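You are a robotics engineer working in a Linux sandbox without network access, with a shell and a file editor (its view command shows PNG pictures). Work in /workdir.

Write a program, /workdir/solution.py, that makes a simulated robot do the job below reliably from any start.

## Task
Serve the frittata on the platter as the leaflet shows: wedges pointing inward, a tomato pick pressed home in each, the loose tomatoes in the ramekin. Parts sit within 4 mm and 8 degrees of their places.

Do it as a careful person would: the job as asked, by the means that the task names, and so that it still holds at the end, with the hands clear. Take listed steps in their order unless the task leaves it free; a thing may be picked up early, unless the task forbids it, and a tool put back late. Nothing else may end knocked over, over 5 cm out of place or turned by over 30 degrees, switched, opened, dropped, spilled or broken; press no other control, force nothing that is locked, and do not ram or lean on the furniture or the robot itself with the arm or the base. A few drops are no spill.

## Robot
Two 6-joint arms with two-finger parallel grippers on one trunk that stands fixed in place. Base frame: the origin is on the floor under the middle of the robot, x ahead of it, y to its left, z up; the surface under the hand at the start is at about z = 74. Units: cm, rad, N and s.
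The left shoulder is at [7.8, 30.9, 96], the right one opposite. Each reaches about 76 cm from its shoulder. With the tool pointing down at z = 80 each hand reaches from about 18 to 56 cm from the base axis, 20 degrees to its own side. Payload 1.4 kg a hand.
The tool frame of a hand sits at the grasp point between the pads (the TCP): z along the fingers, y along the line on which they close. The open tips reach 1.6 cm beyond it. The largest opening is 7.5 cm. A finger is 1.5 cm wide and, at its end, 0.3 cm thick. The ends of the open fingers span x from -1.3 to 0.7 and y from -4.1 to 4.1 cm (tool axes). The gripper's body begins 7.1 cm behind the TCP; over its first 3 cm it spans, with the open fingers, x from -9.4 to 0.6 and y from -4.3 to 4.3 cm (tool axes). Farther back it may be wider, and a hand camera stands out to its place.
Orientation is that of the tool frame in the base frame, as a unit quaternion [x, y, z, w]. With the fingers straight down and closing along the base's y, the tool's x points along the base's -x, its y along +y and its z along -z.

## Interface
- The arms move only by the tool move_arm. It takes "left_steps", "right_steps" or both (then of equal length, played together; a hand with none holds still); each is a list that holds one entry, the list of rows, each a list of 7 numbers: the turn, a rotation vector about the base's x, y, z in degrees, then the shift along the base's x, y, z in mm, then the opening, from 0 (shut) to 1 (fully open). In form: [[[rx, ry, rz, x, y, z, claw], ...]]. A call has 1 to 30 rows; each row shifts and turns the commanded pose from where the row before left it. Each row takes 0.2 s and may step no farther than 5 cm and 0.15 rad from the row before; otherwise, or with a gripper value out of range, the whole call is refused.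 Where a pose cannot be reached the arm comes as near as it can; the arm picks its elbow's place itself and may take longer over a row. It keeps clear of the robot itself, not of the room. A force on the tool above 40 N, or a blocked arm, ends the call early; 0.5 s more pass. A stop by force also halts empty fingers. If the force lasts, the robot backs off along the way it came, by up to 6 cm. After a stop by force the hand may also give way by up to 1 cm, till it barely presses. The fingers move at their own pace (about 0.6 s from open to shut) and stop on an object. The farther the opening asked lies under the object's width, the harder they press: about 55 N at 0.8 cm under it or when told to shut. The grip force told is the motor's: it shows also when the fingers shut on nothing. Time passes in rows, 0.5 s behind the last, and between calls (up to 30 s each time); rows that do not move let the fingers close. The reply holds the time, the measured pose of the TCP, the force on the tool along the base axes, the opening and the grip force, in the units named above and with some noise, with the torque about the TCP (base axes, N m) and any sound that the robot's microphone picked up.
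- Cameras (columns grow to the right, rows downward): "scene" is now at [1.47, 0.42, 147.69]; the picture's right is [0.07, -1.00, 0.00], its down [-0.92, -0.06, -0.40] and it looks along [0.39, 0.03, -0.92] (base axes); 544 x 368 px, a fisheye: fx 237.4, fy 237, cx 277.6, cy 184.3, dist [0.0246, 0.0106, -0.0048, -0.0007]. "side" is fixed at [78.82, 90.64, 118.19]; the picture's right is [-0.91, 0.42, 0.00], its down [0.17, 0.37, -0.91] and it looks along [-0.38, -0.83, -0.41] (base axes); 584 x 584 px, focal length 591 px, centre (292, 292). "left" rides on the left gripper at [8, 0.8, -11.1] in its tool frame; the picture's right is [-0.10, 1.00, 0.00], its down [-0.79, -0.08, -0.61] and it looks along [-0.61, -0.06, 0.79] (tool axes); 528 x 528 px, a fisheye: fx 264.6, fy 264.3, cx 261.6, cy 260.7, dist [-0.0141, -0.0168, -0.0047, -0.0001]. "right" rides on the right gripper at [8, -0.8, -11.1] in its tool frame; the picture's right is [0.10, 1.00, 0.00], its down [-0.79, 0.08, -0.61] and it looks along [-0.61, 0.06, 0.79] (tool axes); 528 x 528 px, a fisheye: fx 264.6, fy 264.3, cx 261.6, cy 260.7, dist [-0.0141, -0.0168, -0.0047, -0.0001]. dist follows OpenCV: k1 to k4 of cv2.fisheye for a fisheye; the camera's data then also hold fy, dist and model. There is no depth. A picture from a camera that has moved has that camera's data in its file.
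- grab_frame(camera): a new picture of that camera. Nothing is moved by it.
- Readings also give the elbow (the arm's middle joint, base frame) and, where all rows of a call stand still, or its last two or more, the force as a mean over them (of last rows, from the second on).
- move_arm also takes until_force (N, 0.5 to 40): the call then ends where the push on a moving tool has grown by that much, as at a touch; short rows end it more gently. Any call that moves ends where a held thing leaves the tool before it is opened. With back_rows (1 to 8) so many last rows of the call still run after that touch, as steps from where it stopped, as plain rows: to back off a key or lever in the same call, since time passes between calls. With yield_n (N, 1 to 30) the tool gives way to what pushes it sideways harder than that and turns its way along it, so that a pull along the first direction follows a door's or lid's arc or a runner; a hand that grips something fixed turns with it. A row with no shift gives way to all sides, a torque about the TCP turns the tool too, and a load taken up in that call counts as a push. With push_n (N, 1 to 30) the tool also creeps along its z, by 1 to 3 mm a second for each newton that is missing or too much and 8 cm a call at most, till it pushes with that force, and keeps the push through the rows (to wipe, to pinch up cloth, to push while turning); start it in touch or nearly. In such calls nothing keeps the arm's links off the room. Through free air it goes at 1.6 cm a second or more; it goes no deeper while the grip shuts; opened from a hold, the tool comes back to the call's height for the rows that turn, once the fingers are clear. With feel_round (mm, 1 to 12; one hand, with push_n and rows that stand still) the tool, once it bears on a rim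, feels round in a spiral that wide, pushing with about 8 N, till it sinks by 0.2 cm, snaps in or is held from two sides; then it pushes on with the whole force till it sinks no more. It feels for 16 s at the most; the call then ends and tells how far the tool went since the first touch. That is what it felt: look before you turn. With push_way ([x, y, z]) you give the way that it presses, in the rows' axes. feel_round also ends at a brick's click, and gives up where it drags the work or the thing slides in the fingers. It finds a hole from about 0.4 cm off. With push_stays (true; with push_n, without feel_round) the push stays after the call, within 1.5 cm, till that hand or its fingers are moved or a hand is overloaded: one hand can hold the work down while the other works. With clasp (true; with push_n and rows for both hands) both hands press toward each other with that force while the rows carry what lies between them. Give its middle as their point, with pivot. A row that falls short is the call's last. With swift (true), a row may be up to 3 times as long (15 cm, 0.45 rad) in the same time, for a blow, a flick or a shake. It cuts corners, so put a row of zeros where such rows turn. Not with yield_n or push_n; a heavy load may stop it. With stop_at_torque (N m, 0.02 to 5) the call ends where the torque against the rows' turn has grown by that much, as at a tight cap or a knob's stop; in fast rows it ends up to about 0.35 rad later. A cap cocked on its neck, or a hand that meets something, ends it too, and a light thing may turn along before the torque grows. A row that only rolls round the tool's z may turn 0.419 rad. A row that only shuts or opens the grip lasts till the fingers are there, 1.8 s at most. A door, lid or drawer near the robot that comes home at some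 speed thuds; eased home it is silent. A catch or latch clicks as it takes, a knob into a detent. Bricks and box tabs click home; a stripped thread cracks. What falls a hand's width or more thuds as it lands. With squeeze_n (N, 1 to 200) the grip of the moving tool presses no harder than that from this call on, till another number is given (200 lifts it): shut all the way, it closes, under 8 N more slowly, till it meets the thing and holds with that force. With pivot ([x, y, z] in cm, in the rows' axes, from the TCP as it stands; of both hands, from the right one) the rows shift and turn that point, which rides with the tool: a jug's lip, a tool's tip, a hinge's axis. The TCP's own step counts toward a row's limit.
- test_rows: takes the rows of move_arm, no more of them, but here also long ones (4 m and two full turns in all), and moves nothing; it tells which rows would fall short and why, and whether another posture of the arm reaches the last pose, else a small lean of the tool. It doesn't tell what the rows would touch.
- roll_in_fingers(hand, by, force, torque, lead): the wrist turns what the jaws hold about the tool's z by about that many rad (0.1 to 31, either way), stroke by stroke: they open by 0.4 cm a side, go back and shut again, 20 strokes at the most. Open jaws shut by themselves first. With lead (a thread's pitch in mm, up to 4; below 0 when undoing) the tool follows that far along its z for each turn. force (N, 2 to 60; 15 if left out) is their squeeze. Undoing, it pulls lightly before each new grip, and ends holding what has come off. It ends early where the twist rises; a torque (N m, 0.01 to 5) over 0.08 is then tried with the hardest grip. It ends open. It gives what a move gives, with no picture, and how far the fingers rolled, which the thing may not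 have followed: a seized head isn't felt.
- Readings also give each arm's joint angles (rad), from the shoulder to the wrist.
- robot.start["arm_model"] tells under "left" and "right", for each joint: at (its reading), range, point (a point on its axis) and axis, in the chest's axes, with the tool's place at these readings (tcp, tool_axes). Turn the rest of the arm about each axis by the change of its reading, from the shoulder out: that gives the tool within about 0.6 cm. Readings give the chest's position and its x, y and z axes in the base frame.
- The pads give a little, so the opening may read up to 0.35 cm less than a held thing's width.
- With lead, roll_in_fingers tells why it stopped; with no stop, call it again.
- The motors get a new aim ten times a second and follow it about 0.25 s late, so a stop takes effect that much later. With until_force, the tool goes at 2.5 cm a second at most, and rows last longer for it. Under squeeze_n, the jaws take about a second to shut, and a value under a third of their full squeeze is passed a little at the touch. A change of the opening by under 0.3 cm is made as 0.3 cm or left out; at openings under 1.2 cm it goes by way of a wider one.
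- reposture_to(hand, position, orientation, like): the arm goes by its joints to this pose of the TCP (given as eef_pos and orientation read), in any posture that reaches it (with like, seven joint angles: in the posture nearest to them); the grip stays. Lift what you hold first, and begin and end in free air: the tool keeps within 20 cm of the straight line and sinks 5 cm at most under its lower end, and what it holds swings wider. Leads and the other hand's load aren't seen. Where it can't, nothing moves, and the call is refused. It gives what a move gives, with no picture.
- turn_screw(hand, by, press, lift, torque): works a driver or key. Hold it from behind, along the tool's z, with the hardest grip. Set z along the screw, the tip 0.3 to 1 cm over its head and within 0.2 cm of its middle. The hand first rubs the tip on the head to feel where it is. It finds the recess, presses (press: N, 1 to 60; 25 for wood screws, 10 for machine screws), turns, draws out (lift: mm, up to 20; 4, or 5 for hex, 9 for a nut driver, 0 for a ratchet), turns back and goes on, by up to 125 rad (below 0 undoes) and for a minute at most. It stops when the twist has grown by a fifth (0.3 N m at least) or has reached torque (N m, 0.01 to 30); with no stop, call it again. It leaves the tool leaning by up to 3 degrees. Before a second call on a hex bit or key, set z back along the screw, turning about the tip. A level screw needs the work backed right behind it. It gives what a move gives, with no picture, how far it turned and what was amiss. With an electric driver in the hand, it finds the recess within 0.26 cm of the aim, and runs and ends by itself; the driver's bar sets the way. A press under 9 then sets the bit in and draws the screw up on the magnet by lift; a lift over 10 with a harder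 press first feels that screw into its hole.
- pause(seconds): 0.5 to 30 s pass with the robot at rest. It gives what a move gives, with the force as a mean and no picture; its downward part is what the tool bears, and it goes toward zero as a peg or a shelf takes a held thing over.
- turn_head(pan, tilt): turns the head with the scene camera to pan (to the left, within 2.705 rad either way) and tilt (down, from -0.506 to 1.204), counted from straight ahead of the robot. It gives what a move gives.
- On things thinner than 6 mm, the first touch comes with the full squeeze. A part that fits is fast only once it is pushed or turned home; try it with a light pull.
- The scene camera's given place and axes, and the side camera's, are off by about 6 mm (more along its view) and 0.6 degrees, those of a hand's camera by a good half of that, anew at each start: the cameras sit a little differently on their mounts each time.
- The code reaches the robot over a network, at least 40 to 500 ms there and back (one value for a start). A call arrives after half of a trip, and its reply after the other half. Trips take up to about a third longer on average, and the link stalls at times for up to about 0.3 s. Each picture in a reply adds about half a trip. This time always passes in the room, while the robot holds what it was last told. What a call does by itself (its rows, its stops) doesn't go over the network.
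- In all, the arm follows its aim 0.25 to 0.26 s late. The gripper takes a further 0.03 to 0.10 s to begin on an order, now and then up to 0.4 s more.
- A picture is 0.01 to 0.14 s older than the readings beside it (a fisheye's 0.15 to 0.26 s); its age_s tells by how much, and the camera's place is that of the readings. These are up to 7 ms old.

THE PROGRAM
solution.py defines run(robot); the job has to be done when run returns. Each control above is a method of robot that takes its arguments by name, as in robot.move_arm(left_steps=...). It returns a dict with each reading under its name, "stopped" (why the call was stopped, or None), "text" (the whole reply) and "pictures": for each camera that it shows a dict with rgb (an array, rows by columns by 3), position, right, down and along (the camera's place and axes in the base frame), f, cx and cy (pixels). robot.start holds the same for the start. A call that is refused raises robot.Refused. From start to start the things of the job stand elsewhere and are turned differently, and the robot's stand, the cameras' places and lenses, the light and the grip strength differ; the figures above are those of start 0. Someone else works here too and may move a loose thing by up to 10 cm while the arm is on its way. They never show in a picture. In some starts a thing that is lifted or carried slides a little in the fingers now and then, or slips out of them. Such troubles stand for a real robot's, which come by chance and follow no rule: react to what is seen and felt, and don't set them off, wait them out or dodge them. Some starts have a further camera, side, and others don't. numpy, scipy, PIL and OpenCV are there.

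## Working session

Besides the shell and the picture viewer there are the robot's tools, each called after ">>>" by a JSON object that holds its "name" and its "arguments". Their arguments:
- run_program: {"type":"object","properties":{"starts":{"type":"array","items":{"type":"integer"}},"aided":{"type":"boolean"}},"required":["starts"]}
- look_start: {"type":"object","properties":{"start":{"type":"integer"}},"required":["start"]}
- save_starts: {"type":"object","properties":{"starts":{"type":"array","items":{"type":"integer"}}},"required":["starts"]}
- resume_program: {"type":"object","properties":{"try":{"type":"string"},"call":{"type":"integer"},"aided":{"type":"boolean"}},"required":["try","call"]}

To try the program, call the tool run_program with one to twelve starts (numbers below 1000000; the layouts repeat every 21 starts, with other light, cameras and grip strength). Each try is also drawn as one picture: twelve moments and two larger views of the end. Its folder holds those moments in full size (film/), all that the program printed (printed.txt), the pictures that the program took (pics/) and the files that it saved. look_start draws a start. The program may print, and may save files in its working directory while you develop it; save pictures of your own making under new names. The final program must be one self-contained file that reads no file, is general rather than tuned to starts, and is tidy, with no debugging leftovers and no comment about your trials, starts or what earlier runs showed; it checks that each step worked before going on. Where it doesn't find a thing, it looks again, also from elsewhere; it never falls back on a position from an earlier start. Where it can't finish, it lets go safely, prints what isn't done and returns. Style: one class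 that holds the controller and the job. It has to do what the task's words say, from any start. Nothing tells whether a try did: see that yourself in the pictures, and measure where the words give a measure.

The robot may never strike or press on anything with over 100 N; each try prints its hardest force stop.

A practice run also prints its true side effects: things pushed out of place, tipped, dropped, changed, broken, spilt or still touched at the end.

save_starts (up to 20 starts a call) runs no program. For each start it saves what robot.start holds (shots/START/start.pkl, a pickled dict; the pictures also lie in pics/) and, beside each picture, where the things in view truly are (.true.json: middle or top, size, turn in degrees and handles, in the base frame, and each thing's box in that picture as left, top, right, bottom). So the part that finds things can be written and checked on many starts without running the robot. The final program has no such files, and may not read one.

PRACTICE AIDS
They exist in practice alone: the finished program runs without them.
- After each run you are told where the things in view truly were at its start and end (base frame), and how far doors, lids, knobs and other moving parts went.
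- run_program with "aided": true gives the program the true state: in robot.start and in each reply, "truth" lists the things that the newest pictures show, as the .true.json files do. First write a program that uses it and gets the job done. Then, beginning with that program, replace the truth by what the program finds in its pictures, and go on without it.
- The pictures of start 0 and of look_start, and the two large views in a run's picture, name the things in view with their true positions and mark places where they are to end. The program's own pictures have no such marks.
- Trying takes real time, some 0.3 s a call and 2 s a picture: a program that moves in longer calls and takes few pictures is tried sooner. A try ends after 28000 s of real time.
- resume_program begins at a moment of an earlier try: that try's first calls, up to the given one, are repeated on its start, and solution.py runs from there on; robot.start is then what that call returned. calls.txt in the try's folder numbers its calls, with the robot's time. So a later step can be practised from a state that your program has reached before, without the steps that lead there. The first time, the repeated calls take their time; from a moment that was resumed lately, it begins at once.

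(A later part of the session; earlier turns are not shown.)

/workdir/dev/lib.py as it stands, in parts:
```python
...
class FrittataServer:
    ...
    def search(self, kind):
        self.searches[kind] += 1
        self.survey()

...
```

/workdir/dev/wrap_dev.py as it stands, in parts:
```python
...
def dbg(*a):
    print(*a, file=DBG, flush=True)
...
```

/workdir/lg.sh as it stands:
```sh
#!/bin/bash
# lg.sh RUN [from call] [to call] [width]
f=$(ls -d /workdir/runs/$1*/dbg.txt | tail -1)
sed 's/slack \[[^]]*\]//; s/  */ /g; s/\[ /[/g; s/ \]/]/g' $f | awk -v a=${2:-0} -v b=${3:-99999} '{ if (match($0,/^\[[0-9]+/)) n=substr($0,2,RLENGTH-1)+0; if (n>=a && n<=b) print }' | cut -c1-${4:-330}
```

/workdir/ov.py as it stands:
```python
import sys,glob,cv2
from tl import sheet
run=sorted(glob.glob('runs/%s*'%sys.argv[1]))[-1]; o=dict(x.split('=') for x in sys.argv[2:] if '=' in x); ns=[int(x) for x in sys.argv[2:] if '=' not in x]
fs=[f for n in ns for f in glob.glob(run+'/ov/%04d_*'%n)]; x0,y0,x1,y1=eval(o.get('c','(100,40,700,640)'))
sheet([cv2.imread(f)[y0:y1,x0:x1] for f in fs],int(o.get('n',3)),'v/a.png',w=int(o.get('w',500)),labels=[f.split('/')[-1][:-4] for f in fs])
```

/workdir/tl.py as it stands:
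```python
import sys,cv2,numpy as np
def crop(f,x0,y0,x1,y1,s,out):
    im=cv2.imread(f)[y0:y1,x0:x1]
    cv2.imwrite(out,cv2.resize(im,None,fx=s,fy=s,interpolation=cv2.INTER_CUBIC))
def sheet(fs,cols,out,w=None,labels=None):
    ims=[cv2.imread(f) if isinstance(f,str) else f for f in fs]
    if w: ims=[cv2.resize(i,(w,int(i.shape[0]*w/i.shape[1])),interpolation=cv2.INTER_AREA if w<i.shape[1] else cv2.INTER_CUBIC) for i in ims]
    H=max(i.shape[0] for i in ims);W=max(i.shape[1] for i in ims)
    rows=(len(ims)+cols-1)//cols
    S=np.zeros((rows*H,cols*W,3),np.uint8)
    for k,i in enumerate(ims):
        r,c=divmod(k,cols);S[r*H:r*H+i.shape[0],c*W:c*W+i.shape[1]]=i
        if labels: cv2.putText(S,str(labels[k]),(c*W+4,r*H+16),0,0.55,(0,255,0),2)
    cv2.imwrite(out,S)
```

>>> {"name": "run_program", "arguments": {"starts": [13,34,55,6,27,35], "aided": true}}

```text
start 13: the program ran to its end; ended at 413 s after 144 calls; force stops 0; side effects: none; picture: runs/045_start13/film.png
truly, at the start (base frame, cm): serving platter middle [56.5, 1.0, 74.8], turned -90.0 degrees; salad ramekin middle [67.0, -22.5, 75.7], turned -90.0 degrees; salad tomato middle [32.6, -25.6, 75.2], turned 88.0 degrees; salad tomato middle [35.2, -17.2, 75.2], turned 16.0 degrees; salad tomato middle [38.9, -28.2, 75.2], turned -42.0 degrees; salad tomato middle [66.3, -32.6, 75.2], turned -107.0 degrees; frittata wedge middle [63.1, 47.5, 75.3], turned -91.0 degrees; frittata wedge middle [47.4, 31.9, 76.5], turned -166.0 degrees; frittata wedge middle [47.2, 22.0, 76.5], turned 0.0 degrees; frittata wedge middle [54.8, 44.7, 76.0], turned -68.0 degrees; frittata wedge middle [60.4, 30.0, 76.5], turned 180.0 degrees; frittata wedge middle [34.7, 18.5, 75.3],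 turned 22.0 degrees; tomato pick middle [49.0, -16.7, 75.2], turned 46.0 degrees; tomato pick middle [78.8, -30.1, 75.2], turned 36.0 degrees; tomato pick middle [53.1, -43.3, 75.2], turned 27.0 degrees; tomato pick middle [63.7, -39.4, 75.2], turned 139.0 degrees
truly, at the end (base frame, cm): serving platter middle [56.5, 1.0, 74.8], turned -90.0 degrees; salad ramekin middle [32.8, -38.0, 75.7], turned 176.0 degrees; salad tomato middle [32.6, -25.6, 75.2], turned 88.0 degrees; salad tomato middle [35.2, -17.2, 75.2], turned 16.0 degrees; salad tomato middle [38.9, -28.2, 75.2], turned -42.0 degrees; salad tomato middle [66.3, -32.6, 75.2], turned -107.0 degrees; frittata wedge middle [63.1, 47.5, 75.3], turned -91.0 degrees; frittata wedge middle [47.4, 31.9, 76.5], turned -166.0 degrees; frittata wedge middle [47.2, 22.0, 76.5], turned 0.0 degrees; frittata wedge middle [54.8, 44.7, 76.0], turned -68.0 degrees; frittata wedge middle [60.4, 30.0, 76.5], turned 180.0 degrees; frittata wedge middle [34.7, 18.5, 75.3], turned 22.0 degrees; tomato pick middle [49.0, -16.7, 75.2], turned 46.0 degrees; tomato pick middle [79.3, -30.3, 75.2], turned -19.0 degrees; tomato pick middle [53.1, -43.3, 75.2], turned 27.0 degrees; tomato pick middle [63.7, -39.4, 75.2], turned 139.0 degrees
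calls 144 [0, 0, 0] 0 real 476

start 34: the program ran to its end; ended at 404 s after 143 calls; force stops 0; side effects: none; picture: runs/045_start34/film.png
truly, at the start (base frame, cm): serving platter middle [56.5, 1.0, 74.8], turned -90.0 degrees; salad ramekin middle [67.0, -22.5, 75.7], turned -90.0 degrees; salad tomato middle [32.6, -25.6, 75.2], turned 88.0 degrees; salad tomato middle [35.2, -17.2, 75.2], turned 16.0 degrees; salad tomato middle [38.9, -28.2, 75.2], turned -42.0 degrees; salad tomato middle [66.3, -32.6, 75.2], turned -107.0 degrees; frittata wedge middle [63.1, 47.5, 75.3], turned -91.0 degrees; frittata wedge middle [47.4, 31.9, 76.5], turned -166.0 degrees; frittata wedge middle [47.2, 22.0, 76.5], turned 0.0 degrees; frittata wedge middle [54.8, 44.7, 76.0], turned -68.0 degrees; frittata wedge middle [60.4, 30.0, 76.5], turned 180.0 degrees; frittata wedge middle [34.7, 18.5, 75.3], turned 22.0 degrees; tomato pick middle [49.0, -16.7, 75.2], turned 46.0 degrees; tomato pick middle [78.8, -30.1, 75.2], turned 36.0 degrees; tomato pick middle [53.1, -43.3, 75.2], turned 27.0 degrees; tomato pick middle [63.7, -39.4, 75.2], turned 139.0 degrees
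truly, at the end (base frame, cm): serving platter middle [56.5, 1.0, 74.8], turned -90.0 degrees; salad ramekin middle [32.8, -38.1, 75.7], turned 161.0 degrees; salad tomato middle [32.6, -25.6, 75.2], turned 88.0 degrees; salad tomato middle [35.2, -17.2, 75.2], turned 16.0 degrees; salad tomato middle [38.9, -28.2, 75.2], turned -42.0 degrees; salad tomato middle [66.3, -32.6, 75.2], turned -107.0 degrees; frittata wedge middle [63.1, 47.5, 75.3], turned -91.0 degrees; frittata wedge middle [47.4, 31.9, 76.5], turned -166.0 degrees; frittata wedge middle [47.2, 22.0, 76.5], turned 0.0 degrees; frittata wedge middle [54.8, 44.7, 76.0], turned -68.0 degrees; frittata wedge middle [60.4, 30.0, 76.5], turned 180.0 degrees; frittata wedge middle [34.7, 18.5, 75.3], turned 22.0 degrees; tomato pick middle [49.0, -16.7, 75.2], turned 46.0 degrees; tomato pick middle [79.4, -29.9, 75.2], turned -3.0 degrees; tomato pick middle [53.1, -43.3, 75.2], turned 27.0 degrees; tomato pick middle [63.7, -39.4, 75.2], turned 139.0 degrees
calls 143 [0, 0, 0] 0 real 488

start 55: the program ran to its end; ended at 258 s after 92 calls; force stops 0; side effects: none; picture: runs/045_start55/film.png
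truly, at the start (base frame, cm): serving platter middle [56.5, 1.0, 74.8], turned -90.0 degrees; salad ramekin middle [67.0, -22.5, 75.7], turned -90.0 degrees; salad tomato middle [32.6, -25.6, 75.2], turned 88.0 degrees; salad tomato middle [35.2, -17.2, 75.2], turned 16.0 degrees; salad tomato middle [38.9, -28.2, 75.2], turned -42.0 degrees; salad tomato middle [66.3, -32.6, 75.2], turned -107.0 degrees; frittata wedge middle [63.1, 47.5, 75.3], turned -91.0 degrees; frittata wedge middle [47.4, 31.9, 76.5], turned -166.0 degrees; frittata wedge middle [47.2, 22.0, 76.5], turned 0.0 degrees; frittata wedge middle [54.8, 44.7, 76.0], turned -68.0 degrees; frittata wedge middle [60.4, 30.0, 76.5], turned 180.0 degrees; frittata wedge middle [34.7, 18.5, 75.3], turned 22.0 degrees; tomato pick middle [49.0, -16.7, 75.2], turned 46.0 degrees; tomato pick middle [78.8, -30.1, 75.2], turned 36.0 degrees; tomato pick middle [53.1, -43.3, 75.2], turned 27.0 degrees; tomato pick middle [63.7, -39.4, 75.2], turned 139.0 degrees
truly, at the end (base frame, cm): serving platter middle [56.5, 1.0, 74.8], turned -90.0 degrees; salad ramekin middle [32.7, -38.1, 75.7], turned -165.0 degrees; salad tomato middle [32.6, -25.6, 75.2], turned 88.0 degrees; salad tomato middle [35.2, -17.2, 75.2], turned 16.0 degrees; salad tomato middle [38.9, -28.2, 75.2], turned -42.0 degrees; salad tomato middle [66.3, -32.6, 75.2], turned -107.0 degrees; frittata wedge middle [63.1, 47.5, 75.3], turned -91.0 degrees; frittata wedge middle [47.4, 31.9, 76.5], turned -166.0 degrees; frittata wedge middle [47.2, 22.0, 76.5], turned 0.0 degrees; frittata wedge middle [54.8, 44.7, 76.0], turned -68.0 degrees; frittata wedge middle [60.4, 30.0, 76.5], turned 180.0 degrees; frittata wedge middle [34.7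, 18.5, 75.3], turned 22.0 degrees; tomato pick middle [49.0, -16.7, 75.2], turned 46.0 degrees; tomato pick middle [42.8, -42.0, 75.2], turned -33.0 degrees; tomato pick middle [53.1, -43.3, 75.2], turned 27.0 degrees; tomato pick middle [63.7, -39.4, 75.2], turned 139.0 degrees
calls 92 [0, 0, 0] 0 real 372

start 6: the program ran to its end; ended at 277 s after 100 calls; force stops 0; side effects: none; picture: runs/045_start6/film.png
truly, at the start (base frame, cm): serving platter middle [56.5, -4.0, 74.8], turned -90.0 degrees; salad ramekin middle [66.6, -25.5, 75.7], turned -89.0 degrees; salad tomato middle [46.1, -49.6, 75.2], turned 153.0 degrees; salad tomato middle [44.8, -37.2, 75.8], turned -167.0 degrees; salad tomato middle [38.4, -11.1, 75.2], turned 162.0 degrees; salad tomato middle [37.4, -15.9, 75.2], turned -18.0 degrees; frittata wedge middle [45.0, 35.8, 76.5], turned 23.0 degrees; frittata wedge middle [68.3, 35.8, 76.0], turned -150.0 degrees; frittata wedge middle [47.2, 17.0, 76.5], turned 0.0 degrees; frittata wedge middle [36.0, 10.8, 75.3], turned 57.0 degrees; frittata wedge middle [58.7, 22.3, 76.5], turned -42.0 degrees; frittata wedge middle [55.1, 43.6, 75.3], turned -84.0 degrees; tomato pick middle [45.7, -31.4, 75.8], turned -65.0 degrees; tomato pick middle [29.7, -23.6, 75.2], turned 108.0 degrees; tomato pick middle [67.3, -36.3, 75.2], turned 94.0 degrees; tomato pick middle [34.2, -30.3, 75.2], turned 156.0 degrees
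truly, at the end (base frame, cm): serving platter middle [56.5, -4.0, 74.8], turned -90.0 degrees; salad ramekin middle [27.0, 18.1, 75.7], turned 28.0 degrees; salad tomato middle [46.1, -49.6, 75.2], turned 153.0 degrees; salad tomato middle [44.8, -37.2, 75.8], turned -167.0 degrees; salad tomato middle [38.4, -11.1, 75.2], turned 162.0 degrees; salad tomato middle [37.4, -15.9, 75.2], turned -18.0 degrees; frittata wedge middle [45.0, 35.8, 76.5], turned 23.0 degrees; frittata wedge middle [68.3, 35.8, 76.0], turned -150.0 degrees; frittata wedge middle [47.2, 17.0, 76.5], turned 0.0 degrees; frittata wedge middle [36.0, 10.8, 75.3], turned 57.0 degrees; frittata wedge middle [58.7, 22.3, 76.5], turned -42.0 degrees; frittata wedge middle [55.1, 43.6, 75.3], turned -84.0 degrees; tomato pick middle [45.7, -31.4, 75.8], turned -65.0 degrees; tomato pick middle [29.7, -23.6, 75.2], turned 108.0 degrees; tomato pick middle [67.3, -36.3, 75.2], turned 94.0 degrees; tomato pick middle [34.2, -30.3, 75.2], turned 156.0 degrees
calls 100 [0, 0, 0] 0 real 376

start 27: the program ran to its end; ended at 284 s after 99 calls; force stops 0; side effects: none; picture: runs/045_start27/film.png
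truly, at the start (base frame, cm): serving platter middle [56.5, -4.0, 74.8], turned -90.0 degrees; salad ramekin middle [66.6, -25.5, 75.7], turned -89.0 degrees; salad tomato middle [46.1, -49.6, 75.2], turned 153.0 degrees; salad tomato middle [44.8, -37.2, 75.8], turned -167.0 degrees; salad tomato middle [38.4, -11.1, 75.2], turned 162.0 degrees; salad tomato middle [37.4, -15.9, 75.2], turned -18.0 degrees; frittata wedge middle [45.0, 35.8, 76.5], turned 23.0 degrees; frittata wedge middle [68.3, 35.8, 76.0], turned -150.0 degrees; frittata wedge middle [47.2, 17.0, 76.5], turned 0.0 degrees; frittata wedge middle [36.0, 10.8, 75.3], turned 57.0 degrees; frittata wedge middle [58.7, 22.3, 76.5], turned -42.0 degrees; frittata wedge middle [55.1, 43.6, 75.3], turned -84.0 degrees; tomato pick middle [45.7, -31.4, 75.8], turned -65.0 degrees; tomato pick middle [29.7, -23.6, 75.2], turned 108.0 degrees; tomato pick middle [67.3, -36.3, 75.2], turned 94.0 degrees; tomato pick middle [34.2, -30.3, 75.2], turned 156.0 degrees
truly, at the end (base frame, cm): serving platter middle [56.5, -4.0, 74.8], turned -90.0 degrees; salad ramekin middle [52.9, -45.9, 75.7], turned -136.0 degrees; salad tomato middle [46.1, -49.6, 75.2], turned 153.0 degrees; salad tomato middle [44.8, -37.2, 75.8], turned -167.0 degrees; salad tomato middle [38.4, -11.1, 75.2], turned 162.0 degrees; salad tomato middle [37.4, -15.9, 75.2], turned -18.0 degrees; frittata wedge middle [45.0, 35.8, 76.5], turned 23.0 degrees; frittata wedge middle [68.3, 35.8, 76.0], turned -150.0 degrees; frittata wedge middle [47.2, 17.0, 76.5], turned 0.0 degrees; frittata wedge middle [36.0, 10.8, 75.3], turned 57.0 degrees; frittata wedge middle [58.7, 22.3, 76.5], turned -42.0 degrees; frittata wedge middle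 [55.1, 43.6, 75.3], turned -84.0 degrees; tomato pick middle [45.7, -31.4, 75.8], turned -65.0 degrees; tomato pick middle [29.7, -23.6, 75.2], turned 108.0 degrees; tomato pick middle [67.3, -36.3, 75.2], turned 94.0 degrees; tomato pick middle [34.2, -30.3, 75.2], turned 156.0 degrees
calls 99 [0, 0, 0] 0 real 383

start 35: the program ran to its end; ended at 304 s after 96 calls; force stops 0; side effects: fp pick4 broken; picture: runs/045_start35/film.png
truly, at the start (base frame, cm): serving platter middle [56.5, -4.0, 74.8], turned -90.0 degrees; salad ramekin middle [65.9, -27.2, 75.7], turned -92.0 degrees; salad tomato middle [58.6, -40.3, 75.2], turned 179.0 degrees; salad tomato middle [25.7, -38.7, 75.2], turned 178.0 degrees; salad tomato middle [27.9, -25.3, 75.2], turned -99.0 degrees; salad tomato middle [36.7, -18.5, 75.2], turned 8.0 degrees; frittata wedge middle [38.8, 37.8, 75.4], turned 21.0 degrees; frittata wedge middle [50.4, 37.0, 76.5], turned 105.0 degrees; frittata wedge middle [39.4, 19.0, 75.7], turned -73.0 degrees; frittata wedge middle [61.0, 43.3, 75.3], turned -97.0 degrees; frittata wedge middle [52.6, 26.0, 76.5], turned 27.0 degrees; frittata wedge middle [68.5, 14.2, 75.7], turned -149.0 degrees; tomato pick middle [43.6, -29.5, 75.8], turned 71.0 degrees; tomato pick middle [56.0, -46.6, 75.2], turned -156.0 degrees; tomato pick middle [40.0, -41.9, 75.2], turned -81.0 degrees; tomato pick middle [63.7, -36.4, 75.2], turned -172.0 degrees
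truly, at the end (base frame, cm): serving platter middle [56.5, -4.0, 74.8], turned -90.0 degrees; salad ramekin middle [32.8, -45.9, 75.7], turned -124.0 degrees; salad tomato middle [58.6, -40.3, 75.2], turned 179.0 degrees; salad tomato middle [25.7, -38.7, 75.2], turned 178.0 degrees; salad tomato middle [27.9, -25.3, 75.2], turned -99.0 degrees; salad tomato middle [36.7, -18.5, 75.2], turned 8.0 degrees; frittata wedge middle [38.8, 37.8, 75.4], turned 21.0 degrees; frittata wedge middle [50.4, 37.0, 76.5], turned 105.0 degrees; frittata wedge middle [39.4, 19.0, 75.7], turned -73.0 degrees; frittata wedge middle [61.0, 43.3, 75.3], turned -97.0 degrees; frittata wedge middle [52.6, 26.0, 76.5], turned 27.0 degrees; frittata wedge middle [68.5, 14.2, 75.7], turned -149.0 degrees; tomato pick middle [43.6, -29.5, 75.8], turned 71.0 degrees; tomato pick middle [56.0, -46.6, 75.2], turned -156.0 degrees; tomato pick middle [40.0, -41.9, 75.2], turned -81.0 degrees; tomato pick middle [63.7, -36.4, 75.2], turned -172.0 degrees
calls 96 [0, 0, 0] 0 real 398
```

```bash
cd /workdir; for n in 13 34 55 6 27 35; do echo == $n; ./lg.sh 045_start$n 62 200 300 | grep -v "release\|line lack\|STEP\|SET_DOWN\|PARK\|ramekin" | sed 's/local.*elev/elev/'; done | cut -c1-230
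```

```text
== 13
[63 195s] obs r | HELD [1.7 -3.25 3.82] at [32.83 -37.75 78.23] d[0.3 -0.27 -0.15 -0.01 -0.03 0.] m0.79/67 b30 true [32.7, -37.7, 79.9] 177.0/1
[65 201s] settle r 1 [-0.02 -0.02 0.02]
[69 212s] settle r 3 [0.1 0.02 -0.19]
[70 214s] fingers 2.20 (2.2, 0.1)
[72 216s] TAKE right pick [78.86 -29.95 75.18] gap 3.5 cost 12.3 ybt [21. -32. 53.] at [-0.22 -0.12 -1.6] 
[76 231s] INSPECT pick d [-6.89 -1.46 -6.01 0.07 -0.03 0.01] m0.92/118 elev [39, 36]
[76 231s] TAKE right pick [78.94 -29.98 75.19] gap 3.5 cost 10.7 ybt [23. -32. 51.] at [-0.19 -0.14 -1.62] I
[78 239s] obs r | pick [78.94 -29.98 75.19] -75.9 d[0. 0. 0. 0. 0. 0.] m0.90/50 true [78.8, -30.1, 75.2] 36.0/105
[79 242s] settle r 1 [0.14 0.09 0.12]
[80 245s] settle r 1 [0.11 0.01 0.05]
[82 249s] fingers 2.61 (2.59, 0.9)
[83 251s] fingers 2.31 (2.41, 0.0)
[84 252s] fingers 2.13 (2.09, 0.0)
[85 253s] fingers 1.81 (1.8, 0.2)
[86 254s] fingers 3.52 (3.49, 0.2)
[87 257s] PRINT the grip on the pick failed
[87 257s] RECOVER
[87 257s] SEEK
[94 276s] PRINT no pick can be reached
[94 276s] RECOVER
[94 276s] SEEK
[101 293s] PRINT no pick can be reached
[101 293s] RECOVER
[101 293s] SEEK
[108 314s] PRINT no pick can be reached
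[108 314s] RECOVER
[108 314s] SEEK
[115 331s] PRINT no pick can be reached
[115 331s] RECOVER
[115 331s] SEEK
[122 352s] PRINT no pick can be reached
[122 352s] RECOVER
[122 352s] SEEK
[129 369s] PRINT no pick can be reached
[129 369s] RECOVER
[129 369s] SEEK
[136 390s] PRINT no pick can be reached
[136 390s] RECOVER
[136 390s] SEEK
== 34
[63 191s] settle r 2 [-0.01 0.03 -0.04]
[67 202s] settle r 3 [0.17 0.14 -0.18]
[68 203s] fingers 2.20 (2.21, 0.0)
[70 206s] TAKE right pick [78.85 -29.95 75.17] gap 3.5 cost 12.8 ybt [21. -32. 53.] at [-0.27 -0.13 -1.61] 
[74 220s] INSPECT pick d [-4.9 1.57 -6.79 0.03 -0.07 0.01] m0.94/117 elev [36, 34]
[74 220s] TAKE right pick [78.88 -30.02 75.18] gap 3.5 cost 10.6 ybt [24. -32. 51.] at [-0.21 -0.11 -1.62] I
[76 227s] obs r | pick [78.88 -30.02 75.18] -82.1 d[0. 0. 0. 0. 0. 0.] m0.98/49 true [78.8, -30.1, 75.2] 36.0/105
[77 230s] settle r 1 [-0.04 -0.05 0.02]
[79 236s] settle r 2 [0.04 -0.01 -0.09]
[81 240s] fingers 2.62 (2.61, 0.2)
[82 241s] fingers 2.33 (2.41, 0.0)
[83 243s] fingers 2.13 (2.11, 0.1)
[84 244s] fingers 1.83 (1.82, 0.0)
[85 245s] fingers 3.52 (3.5, 0.0)
[86 248s] PRINT the grip on the pick failed
[86 248s] RECOVER
[86 248s] SEEK
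[93 266s] PRINT no pick can be reached
[93 266s] RECOVER
[93 266s] SEEK
[100 286s] PRINT no pick can be reached
[100 286s] RECOVER
[100 286s] SEEK
[107 303s] PRINT no pick can be reached
[107 303s] RECOVER
[107 303s] SEEK
[114 323s] PRINT no pick can be reached
[114 323s] RECOVER
[114 323s] SEEK
[121 340s] PRINT no pick can be reached
[121 340s] RECOVER
[121 340s] SEEK
[128 360s] PRINT no pick can be reached
[128 360s] RECOVER
[128 360s] SEEK
[135 376s] PRINT no pick can be reached
[135 376s] RECOVER
[135 376s] SEEK
== 55
[62 181s] settle r 2 [0.04 -0.08 0.03]
[63 183s] settle r 0 [0.05 -0.05 -0.16]
[64 184s] fingers 2.19 (2.19, 0.0)
[66 187s] TAKE right pick [78.91 -29.74 75.18] gap 3.5 cost 13.4 ybt [22. -32. 51.] at [-0.27 0.04 -1.61] 
[70 200s] INSPECT pick d [-3.76 1.74 -7.95 0.04 -0.1 0.] m0.92/118 elev [37, 34]
[70 200s] TAKE right pick [78.95 -29.84 75.18] gap 3.5 cost 11.0 ybt [24. -32. 51.] at [-0.24 0.03 -1.62] I
[72 208s] obs r | pick [78.95 -29.84 75.18] -170.1 d[0. 0. 0. 0. 0. 0.] m1.00/50 true [78.8, -30.1, 75.2] 36.0/105
[73 211s] settle r 1 [-0.03 0.06 -0.16]
[75 216s] settle r 2 [-0.06 -0.03 -0.15]
[77 220s] fingers 2.60 (2.64, 2.2)
[78 220s] obs r | pick [78.93 -29.94 75.19] -172.1 d[0.87 -1.04 0.44 -0.01 -0.1 0.01] m0.75/28 true [78.8, -30.1, 75.2] 32.0/105
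[79 223s] LAY_ASIDE
[82 232s] obs r | HELD [-0.25 0.6 2.26] at [43.1 -41.88 79.79] d[0.17 0. 0.11 0.01 0.11 -0.] m1.00/28 b148 true [42.9, -42.0, 79.8] -29.0/105
[84 238s] settle r 1 [0.04 -0.02 -0.09]
[88 248s] settle r 3 [-0.15 -0.06 -0.04]
[89 249s] fingers 3.84 (3.84, 0.0)
[91 252s] obs r | pick [43.1 -41.93 75.19] 87.3 d[4.16 -11.65 3.48 0.1 0.07 -0.] m0.96/46 true [42.8, -42.0, 75.2] -33.0/97
== 6
[62 179s] obs r | HELD [0.61 3.14 4.13] at [26.83 17.49 77.61] d[0.26 0.36 0.12 0.01 -0.04 0.01] m0.78/58 b15 true [26.8, 17.7, 78.9] 29.0/1
[65 187s] settle r 2 [0.11 0.18 0.13]
[69 198s] settle r 3 [0. 0.04 -0.5]
[70 199s] fingers 2.20 (2.2, 0.1)
[72 202s] TAKE right pick [77.75 -29.19 75.18] gap 3.2 cost 10.8 ybt [-13. 16. 53.] at [-0.21 0.13 0.26] 
[78 220s] INSPECT pick d [-3.99 1.57 0.55 -0.04 0.01 0.] m0.90/125 elev [39, 34]
[78 220s] TAKE right pick [77.71 -29.18 75.18] gap 3.2 cost 11.0 ybt [-12. 16. 53.] at [-0.2 0.15 0.26] I
[80 226s] obs r | pick [77.71 -29.18 75.18] -80.6 d[0. 0. 0. 0. 0. 0.] m0.87/60 true [67.3, -36.3, 75.2] 94.0/105
[81 229s] settle r 1 [0. 0.03 0.19]
[85 239s] settle r 4 [-0.17 0.05 -0.]
[87 243s] fingers 2.31 (2.33, 2.1)
[88 243s] obs r | pick [77.71 -29.18 75.18] -80.6 d[0. 0. 0. 0. 0. 0.] m0.41/34 true [67.3, -36.3, 75.2] 94.0/105
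[89 246s] LAY_ASIDE
[92 257s] obs r | HELD [0.17 -0.04 1.05] at [31.07 -35.82 79.71] d[0. 0. 0. 0. 0. 0.] m0.45/33 b-42 true [34.2, -30.3, 75.2] 156.0/105
[94 262s] settle r 1 [-0.07 -0.02 -0.07]
[95 265s] settle r 0 [0. 0.03 -0.11]
[96 266s] fingers 3.53 (3.54, 0.0)
[98 269s] obs r | pick [31.24 -36.41 75.19] -160.8 d[0.23 1.09 0.76 0.24 -0.41 0.] m0.88/59 true [34.2, -30.3, 75.2] 156.0/105
== 27
[62 182s] settle r 1 [0.07 -0.12 0.04]
[66 192s] settle r 3 [0.08 -0.04 -0.22]
[67 194s] fingers 2.18 (2.2, 0.0)
[69 196s] TAKE right pick [77.72 -29.25 75.18] gap 3.2 cost 11.5 ybt [-14. 16. 53.] at [-0.24 0.03 0.25] 
[73 210s] INSPECT pick d [-1.69 0.75 0.85 -0.13 -0.06 0.01] m0.86/125 elev [35, 37]
[73 210s] TAKE right pick [77.59 -29.31 75.19] gap 3.2 cost 11.0 ybt [-13. 16. 53.] at [-0.24 0.04 0.25] I
[76 220s] obs r | pick [77.59 -29.31 75.19] -43.8 d[0. 0. 0. 0. 0. 0.] m0.87/60 true [67.3, -36.3, 75.2] 94.0/105
[77 223s] settle r 1 [0.05 -0.01 0.21]
[80 231s] settle r 3 [-0.03 -0.03 0.22]
[82 235s] fingers 2.30 (2.34, 2.3)
[83 235s] obs r | pick [77.58 -29.33 75.18] -36.8 d[2.43 -0.14 -1.1 -0.01 -0.03 -0.02] m0.61/33 true [67.3, -36.3, 75.2] 94.0/105
[84 238s] LAY_ASIDE
[88 254s] obs r | HELD [-0.1 -0.06 1.02] at [27.08 13.82 79.43] d[0. 0. 0. 0. 0. 0.] m0.46/35 b-45 true [29.7, -23.6, 75.2] 108.0/105
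[90 260s] settle r 1 [-0.06 -0.08 -0.03]
[94 271s] settle r 3 [0.12 -0.03 -0.32]
[95 272s] fingers 3.04 (3.04, 0.0)
[97 275s] obs r | pick [26.34 14.44 75.19] 76.0 d[1.75 -3.1 3.74 -0.66 0.44 0.] m0.78/59 true [29.7, -23.6, 75.2] 108.0/105
== 35
[64 205s] settle r 2 [0.04 -0.04 0.04]
[68 217s] settle r 3 [0.2 -0.25 -0.22]
[69 218s] fingers 2.20 (2.2, 0.1)
[71 221s] TAKE right pick [78.04 -35.23 75.17] gap 3.2 cost 12.0 ybt [-28. 24. 53.] at [-0.29 0.12 -0.09] 
[76 242s] INSPECT pick d [2.54 0.27 -0.32 0.01 -0.01 0.02] m0.93/126 elev [38, 36]
[76 242s] TAKE right pick [78.05 -35.24 75.19] gap 3.2 cost 11.9 ybt [-29. 24. 53.] at [-0.28 0.1 -0.07] I
[78 247s] obs r | pick [78.05 -35.24 75.19] -84.2 d[0. 0. 0. 0. 0. 0.] m0.95/60 true [63.7, -36.4, 75.2] -172.0/105
[79 251s] settle r 1 [0.06 0.01 0.12]
[80 254s] settle r 1 [-0.02 -0.03 -0.07]
[82 259s] fingers 2.32 (2.28, 0.6)
 TEXT 83 stopped in row 1 (right hand): the held thing left the tool; the commanded pose is now the measured one
[83 260s] fingers 2.00 (1.8, 43.4)
[84 260s] obs r | pick [78.05 -35.24 75.19] -84.2 d[0. 0. 0. 0. 0. 0.] m0.50/28 true [63.7, -36.4, 75.2] -172.0/105
[85 264s] LAY_ASIDE
[89 282s] obs r | HELD [0.1 -0.11 0.68] at [35.2 -29.9 80.32] d[0. 0. 0. 0. 0. 0.] m0.46/24 b-49 true [43.6, -29.5, 75.8] 71.0/96
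[91 289s] settle r 1 [0.01 -0.01 -0.09]
[92 292s] settle r 0 [0.05 -0.06 -0.]
[93 293s] fingers 3.00 (3.0, 0.1)
[95 296s] obs r | pick [34.78 -30.49 75.19] 16.2 d[3.31 -18.25 -5.53 -0.22 -0.49 -0.] m0.62/60 true [43.6, -29.5, 75.8] 71.0/96
```

```bash
cd /workdir; python - <<'E'
import glob,re
for f in sorted(glob.glob('runs/0[34]*/dbg.txt')):
    kind=None; seq=[]
    def flush():
        global seq
        if len(seq)>1 or (seq and seq[0][2]>8): print(f.split('/')[1],kind,seq)
        seq=[]
    act=False
    for l in open(f):
        m=re.search(r'TAKE \w+ (\w+)',l)
        if m: flush(); kind=m[1]; act=True
        m=re.search(r'fingers ([\d.]+) \(([\d.-]+), ([\d.-]+)\)',l)
        if m and act:
            o,g,F=map(float,m.groups())
            if seq and o>seq[-1][0]: flush(); act=False
            else: seq.append((o,g,F))
        elif act and seq and 'TEXT' not in l: flush(); act=False
        elif act and 'held thing left' in l: seq.append((9,9,'LEFT'==0)) if 0 else None
    flush()
E
```

```text
040_start14 ramekin [(0.35, 0.43, 9.4)]
040_start14 wedge [(3.66, 3.7, 2.8), (3.42, 3.53, 13.1)]
040_start14 wedge [(3.66, 3.64, 0.0), (3.36, 3.44, 6.1)]
040_start14 wedge [(4.15, 4.12, 0.0), (3.84, 3.86, 1.5), (3.58, 3.61, 8.6)]
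040_start14 wedge [(3.64, 3.62, 0.0), (3.34, 3.42, 9.0)]
040_start14 wedge [(3.66, 3.65, 0.4), (3.37, 3.33, 2.2), (3.05, 3.15, 11.9)]
041_start14 wedge [(3.6, 3.58, 0.1), (3.3, 3.28, 0.0), (3.0, 2.98, 0.1), (2.7, 2.68, 0.1)]
043_start14 wedge [(5.01, 5.14, 8.2)]
043_start14 wedge [(5.03, 5.03, 0.7), (4.75, 4.79, 9.5)]
043_start16 wedge [(3.62, 3.61, 0.1), (3.33, 3.4, 8.8)]
043_start6 wedge [(5.03, 5.04, 1.1), (4.76, 4.73, 11.2)]
043_start6 pick [(2.31, 2.29, 0.0), (2.01, 1.98, 0.1), (1.7, 1.78, 0.0), (1.5, 1.47, 0.0)]
043_start9 ramekin [(0.36, 0.46, 8.5)]
043_start9 wedge [(3.64, 3.62, 0.0), (3.34, 3.42, 4.5)]
043_start9 pick [(2.29, 2.44, 9.6)]
043_start9 pick [(2.29, 2.44, 9.5)]
043_start9 pick [(0.17, 0.12, 51.2)]
043_start9 pick [(2.25, 2.23, 0.6), (1.95, 2.06, 6.8)]
044_start6 pick [(0.48, 0.53, 0.1), (0.25, 0.24, 0.1), (0.17, 0.24, 0.1), (0.17, 0.24, 0.0)]
045_start13 pick [(2.61, 2.59, 0.9), (2.31, 2.41, 0.0), (2.13, 2.09, 0.0), (1.81, 1.8, 0.2)]
045_start34 ramekin [(0.36, 0.36, 50.6)]
045_start34 pick [(2.62, 2.61, 0.2), (2.33, 2.41, 0.0), (2.13, 2.11, 0.1), (1.83, 1.82, 0.0)]
045_start35 ramekin [(0.36, 0.44, 8.5)]
045_start35 pick [(2.32, 2.28, 0.6), (2.0, 1.8, 43.4)]
045_start6 ramekin [(0.36, 0.44, 8.3)]
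```

```bash
cd /workdir; python - <<'E'
import glob,re,collections
S=collections.defaultdict(list)
for f in sorted(glob.glob('runs/0[34]*/dbg.txt')):
    act=False
    for l in open(f):
        m=re.search(r'TAKE \w+ (\w+)',l)
        if m: kind=m[1]; act=True
        m=re.search(r'fingers ([\d.]+) \(([\d.-]+), ([\d.-]+)\)',l)
        if m and act: S[kind].append(tuple(map(float,m.groups()))); act=False
for k,v in S.items():
    print(k,len(v),' '.join('%.2f/%.2f/%.0f'%x for x in sorted(v,key=lambda x:(x[1],x[2]))[::1 if k!='wedge' else 2]))
E
python ov.py 045_start35 78 84 89 95 n=4 w=350 'c=(250,200,550,500)'
```

```text
tomato 25 2.25/2.28/3 2.24/2.28/4 2.26/2.29/2 2.27/2.29/3 2.27/2.29/3 2.26/2.29/3 2.26/2.29/4 2.26/2.29/4 2.30/2.31/2 2.27/2.31/3 2.26/2.32/2 2.30/2.32/3 2.31/2.33/2 2.33/2.33/2 2.31/2.33/2 2.31/2.33/2 2.32/2.33/2 2.33/2.33/2 2.32/2.33/2 2.31/2.33/2 2.31/2.33/2 2.34/2.34/1 2.34/2.35/2 2.34/2.35/2 2.31/2.35/2
ramekin 12 0.36/0.36/51 0.35/0.40/7 0.36/0.42/8 0.35/0.43/9 0.38/0.44/7 0.36/0.44/8 0.36/0.44/8 0.44/0.45/4 0.43/0.46/2 0.44/0.46/2 0.42/0.46/3 0.36/0.46/8
wedge 138 2.51/2.54/3 2.49/2.54/4 3.60/3.58/0 3.64/3.62/0 3.66/3.64/0 3.60/3.65/4 3.60/3.67/5 3.62/3.69/4 3.62/3.69/6 3.66/3.70/3 3.64/3.70/5 3.67/3.71/4 4.15/4.12/0 4.89/4.90/0 4.93/4.93/0 4.98/4.93/7 4.95/4.99/2 4.97/4.99/3 4.96/4.99/3 4.95/4.99/4 4.95/4.99/5 4.97/5.00/4 4.95/5.00/4 4.95/5.00/4 5.00/5.02/2 5.00/5.02/2 4.97/5.02/3 4.97/5.02/3 4.98/5.02/4 4.98/5.02/4 4.99/5.02/4 5.00/5.03/2 5.00/5.03/3 4.99/5.03/3 5.03/5.04/1 5.02/5.04/2 5.01/5.04/2 5.02/5.04/2 5.02/5.04/2 5.04/5.04/2 5.02/5.04/2 5.02/5.04/2 5.02/5.04/2 5.00/5.04/2 5.02/5.04/3 5.00/5.04/3 5.02/5.04/3 5.01/5.04/3 5.02/5.04/3 4.98/5.04/3 5.02/5.04/4 5.00/5.04/4 5.04/5.05/1 5.04/5.05/2 5.04/5.05/2 5.01/5.05/2 5.04/5.05/2 5.03/5.05/2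 5.01/5.05/2 5.04/5.05/2 5.03/5.05/3 4.96/5.05/6 5.03/5.06/2 5.04/5.06/2 5.03/5.06/2 5.03/5.08/2 5.03/5.13/6 6.37/6.37/0 6.37/6.37/0
pick 44 0.46/0.07/0 0.17/0.12/51 0.17/0.18/5 0.17/0.22/6 0.48/0.53/0 2.25/2.23/1 2.32/2.28/1 2.31/2.29/0 2.24/2.29/4 2.29/2.31/3 2.29/2.31/3 2.29/2.31/3 2.29/2.31/3 2.27/2.31/3 2.29/2.31/4 2.26/2.31/4 2.29/2.32/2 2.29/2.32/2 2.29/2.32/2 2.26/2.32/3 2.26/2.32/3 2.29/2.32/3 2.29/2.32/3 2.31/2.33/2 2.31/2.33/2 2.31/2.33/2 2.31/2.33/2 2.30/2.33/2 2.30/2.33/3 2.31/2.33/3 2.30/2.33/3 2.30/2.33/3 2.30/2.33/4 2.30/2.34/2 2.31/2.34/3 2.31/2.34/3 2.31/2.35/2 2.32/2.35/2 2.31/2.40/6 2.29/2.44/10 2.29/2.44/10 2.61/2.59/1 2.62/2.61/0 2.60/2.64/2
```

View /workdir/v/a.png

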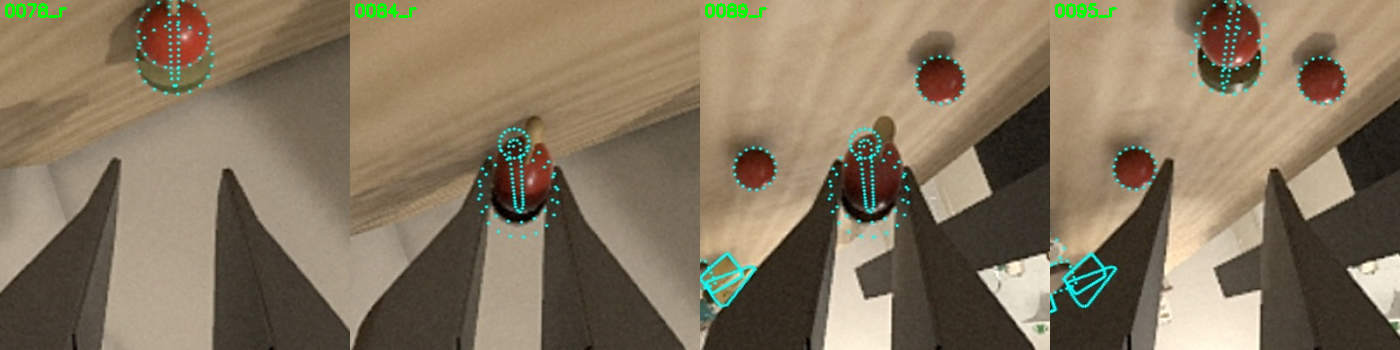

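```bash
cd /workdir; cat > solution.py <<'E'
def run(robot):
    def f(gap, sq):
        r = robot.move_arm(right_steps=[[[0,0,0,0,0,0,gap/7.5]]], squeeze_n=sq)
        print(gap, sq, r['right_finger_gap'], r['right_gripper_force'], r['clock'], r['stopped'])
    print(robot.start['right_finger_gap'], robot.start['right_gripper_force'], robot.start['clock'])
    f(2.0, 10); f(2.0, 10); f(1.7, 10); f(3.3, 10); f(2.32, 10); f(2.0, 10); f(3.3,10); f(2.2,6); f(3.3, 200); f(0, 3); f(0,3); f(4.0,10); f(3.5,10); f(3.0,10); f(2.7,10); f(2.4,10)
E
```

```text
(no output)
```

>>> {"name": "resume_program", "arguments": {"try": "045_start35", "call": 82}}

```text
start 35: the program ran to its end; ended at 283 s after 16 calls; force stops 0; side effects: fp pick4 broken; picture: runs/046_start35/film.png
truly, at the start (base frame, cm): serving platter middle [56.5, -4.0, 74.8], turned -90.0 degrees; salad ramekin middle [65.9, -27.2, 75.7], turned -92.0 degrees; salad tomato middle [58.6, -40.3, 75.2], turned 179.0 degrees; salad tomato middle [25.7, -38.7, 75.2], turned 178.0 degrees; salad tomato middle [27.9, -25.3, 75.2], turned -99.0 degrees; salad tomato middle [36.7, -18.5, 75.2], turned 8.0 degrees; frittata wedge middle [38.8, 37.8, 75.4], turned 21.0 degrees; frittata wedge middle [50.4, 37.0, 76.5], turned 105.0 degrees; frittata wedge middle [39.4, 19.0, 75.7], turned -73.0 degrees; frittata wedge middle [61.0, 43.3, 75.3], turned -97.0 degrees; frittata wedge middle [52.6, 26.0, 76.5], turned 27.0 degrees; frittata wedge middle [68.5, 14.2, 75.7], turned -149.0 degrees; tomato pick middle [43.6, -29.5, 75.8], turned 71.0 degrees; tomato pick middle [56.0, -46.6, 75.2], turned -156.0 degrees; tomato pick middle [40.0, -41.9, 75.2], turned -81.0 degrees; tomato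 pick middle [63.7, -36.4, 75.2], turned -172.0 degrees
truly, at the end (base frame, cm): serving platter middle [56.5, -4.0, 74.8], turned -90.0 degrees; salad ramekin middle [32.8, -45.9, 75.7], turned -124.0 degrees; salad tomato middle [58.6, -40.3, 75.2], turned 179.0 degrees; salad tomato middle [25.7, -38.7, 75.2], turned 178.0 degrees; salad tomato middle [27.9, -25.3, 75.2], turned -99.0 degrees; salad tomato middle [36.7, -18.5, 75.2], turned 8.0 degrees; frittata wedge middle [38.8, 37.8, 75.4], turned 21.0 degrees; frittata wedge middle [50.4, 37.0, 76.5], turned 105.0 degrees; frittata wedge middle [39.4, 19.0, 75.7], turned -73.0 degrees; frittata wedge middle [61.0, 43.3, 75.3], turned -97.0 degrees; frittata wedge middle [52.6, 26.0, 76.5], turned 27.0 degrees; frittata wedge middle [68.5, 14.2, 75.7], turned -149.0 degrees; tomato pick middle [43.6, -29.5, 75.8], turned 71.0 degrees; tomato pick middle [56.0, -46.6, 75.2], turned -156.0 degrees; tomato pick middle [40.0, -41.9, 75.2], turned -81.0 degrees; tomato pick middle [63.7, -36.4, 75.2], turned -172.0 degrees
2.28 0.3 258.6
2.0 10 2.08 9.0 260.2 None
2.0 10 2.08 9.3 261.2 None
1.7 10 2.08 9.4 262.3 None
3.3 10 3.28 0.1 264.1 None
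2.32 10 2.36 0.3 265.4 None
2.0 10 2.0 21.1 266.6 None
3.3 10 3.28 0.1 267.9 None
2.2 6 2.28 0.0 269.6 None
3.3 200 3.28 0.2 271.4 None
0 3 1.84 20.3 273.5 None
0 3 1.92 7.1 274.5 None
4.0 10 4.0 0.1 275.8 None
3.5 10 3.4 0.1 277.6 None
3.0 10 3.0 0.1 279.2 None
2.7 10 2.6 0.1 280.8 None
2.4 10 2.28 0.1 282.3 None
```

```bash
cd /workdir; cat > solution.py <<'E'
import cv2
def run(robot):
    k=[0]
    def shot():
        for c in ('right','side'):
            try:
                p=robot.grab_frame(camera=c)['pictures'][c]; cv2.imwrite('%s%d.png'%(c,k[0]),p['rgb'][...,::-1])
            except Exception as e: print(c,str(e)[:50])
        k[0]+=1
    def f(gap, sq):
        r = robot.move_arm(right_steps=[[[0,0,0,0,0,0,gap/7.5]]], squeeze_n=sq)
        print(gap, sq, r['right_finger_gap'], r['right_gripper_force'], r['right_eef_pos'], r['stopped'], [t for t in r.get('truth',[]) if 0]); shot()
    shot(); f(2.61,200); f(2.31,200); f(2.0,200)
E
```

```text
(no output)
```

>>> {"name": "resume_program", "arguments": {"try": "045_start13", "call": 81}}

```text
start 13: the program ran to its end; ended at 256 s after 11 calls; force stops 0; side effects: none; picture: runs/047_start13/film.png
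truly, at the start (base frame, cm): serving platter middle [56.5, 1.0, 74.8], turned -90.0 degrees; salad ramekin middle [67.0, -22.5, 75.7], turned -90.0 degrees; salad tomato middle [32.6, -25.6, 75.2], turned 88.0 degrees; salad tomato middle [35.2, -17.2, 75.2], turned 16.0 degrees; salad tomato middle [38.9, -28.2, 75.2], turned -42.0 degrees; salad tomato middle [66.3, -32.6, 75.2], turned -107.0 degrees; frittata wedge middle [63.1, 47.5, 75.3], turned -91.0 degrees; frittata wedge middle [47.4, 31.9, 76.5], turned -166.0 degrees; frittata wedge middle [47.2, 22.0, 76.5], turned 0.0 degrees; frittata wedge middle [54.8, 44.7, 76.0], turned -68.0 degrees; frittata wedge middle [60.4, 30.0, 76.5], turned 180.0 degrees; frittata wedge middle [34.7, 18.5, 75.3], turned 22.0 degrees; tomato pick middle [49.0, -16.7, 75.2], turned 46.0 degrees; tomato pick middle [78.8, -30.1, 75.2], turned 36.0 degrees; tomato pick middle [53.1, -43.3, 75.2], turned 27.0 degrees; tomato pick middle [63.7, -39.4, 75.2], turned 139.0 degrees
truly, at the end (base frame, cm): serving platter middle [56.5, 1.0, 74.8], turned -90.0 degrees; salad ramekin middle [32.8, -38.0, 75.7], turned 176.0 degrees; salad tomato middle [32.6, -25.6, 75.2], turned 88.0 degrees; salad tomato middle [35.2, -17.2, 75.2], turned 16.0 degrees; salad tomato middle [38.9, -28.2, 75.2], turned -42.0 degrees; salad tomato middle [66.3, -32.6, 75.2], turned -107.0 degrees; frittata wedge middle [63.1, 47.5, 75.3], turned -91.0 degrees; frittata wedge middle [47.4, 31.9, 76.5], turned -166.0 degrees; frittata wedge middle [47.2, 22.0, 76.5], turned 0.0 degrees; frittata wedge middle [54.8, 44.7, 76.0], turned -68.0 degrees; frittata wedge middle [60.4, 30.0, 76.5], turned 180.0 degrees; frittata wedge middle [34.7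, 18.5, 75.3], turned 22.0 degrees; tomato pick middle [49.0, -16.7, 75.2], turned 46.0 degrees; tomato pick middle [80.2, -30.1, 75.2], turned -13.0 degrees; tomato pick middle [53.1, -43.3, 75.2], turned 27.0 degrees; tomato pick middle [63.7, -39.4, 75.2], turned 139.0 degrees
2.61 200 2.59 0.5 [76.94, -30.69, 76.38] None []
2.31 200 2.41 0.0 [77.05, -30.72, 76.48] None []
2.0 200 2.02 0.1 [77.06, -30.72, 76.5] None []
```

```bash
cd /workdir; ls runs/047*/; python - <<'E'
import cv2,glob,numpy as np
from tl import sheet
fs=sorted(glob.glob('runs/047*/right?.png'))
sheet([cv2.resize((255*(cv2.imread(f)/255.)**.6).astype('uint8')[190:330,195:335],None,fx=3,fy=3,interpolation=cv2.INTER_CUBIC)[::-1,::-1].copy() for f in fs],4,'v/a.png',w=420,labels=[f.split('/')[-1][:-4] for f in fs])
E
```

```text
calls.txt
film
film.png
pics
printed.txt
right0.png
right1.png
right2.png
right3.png
side0.png
side1.png
side2.png
side3.png
solution.py
```

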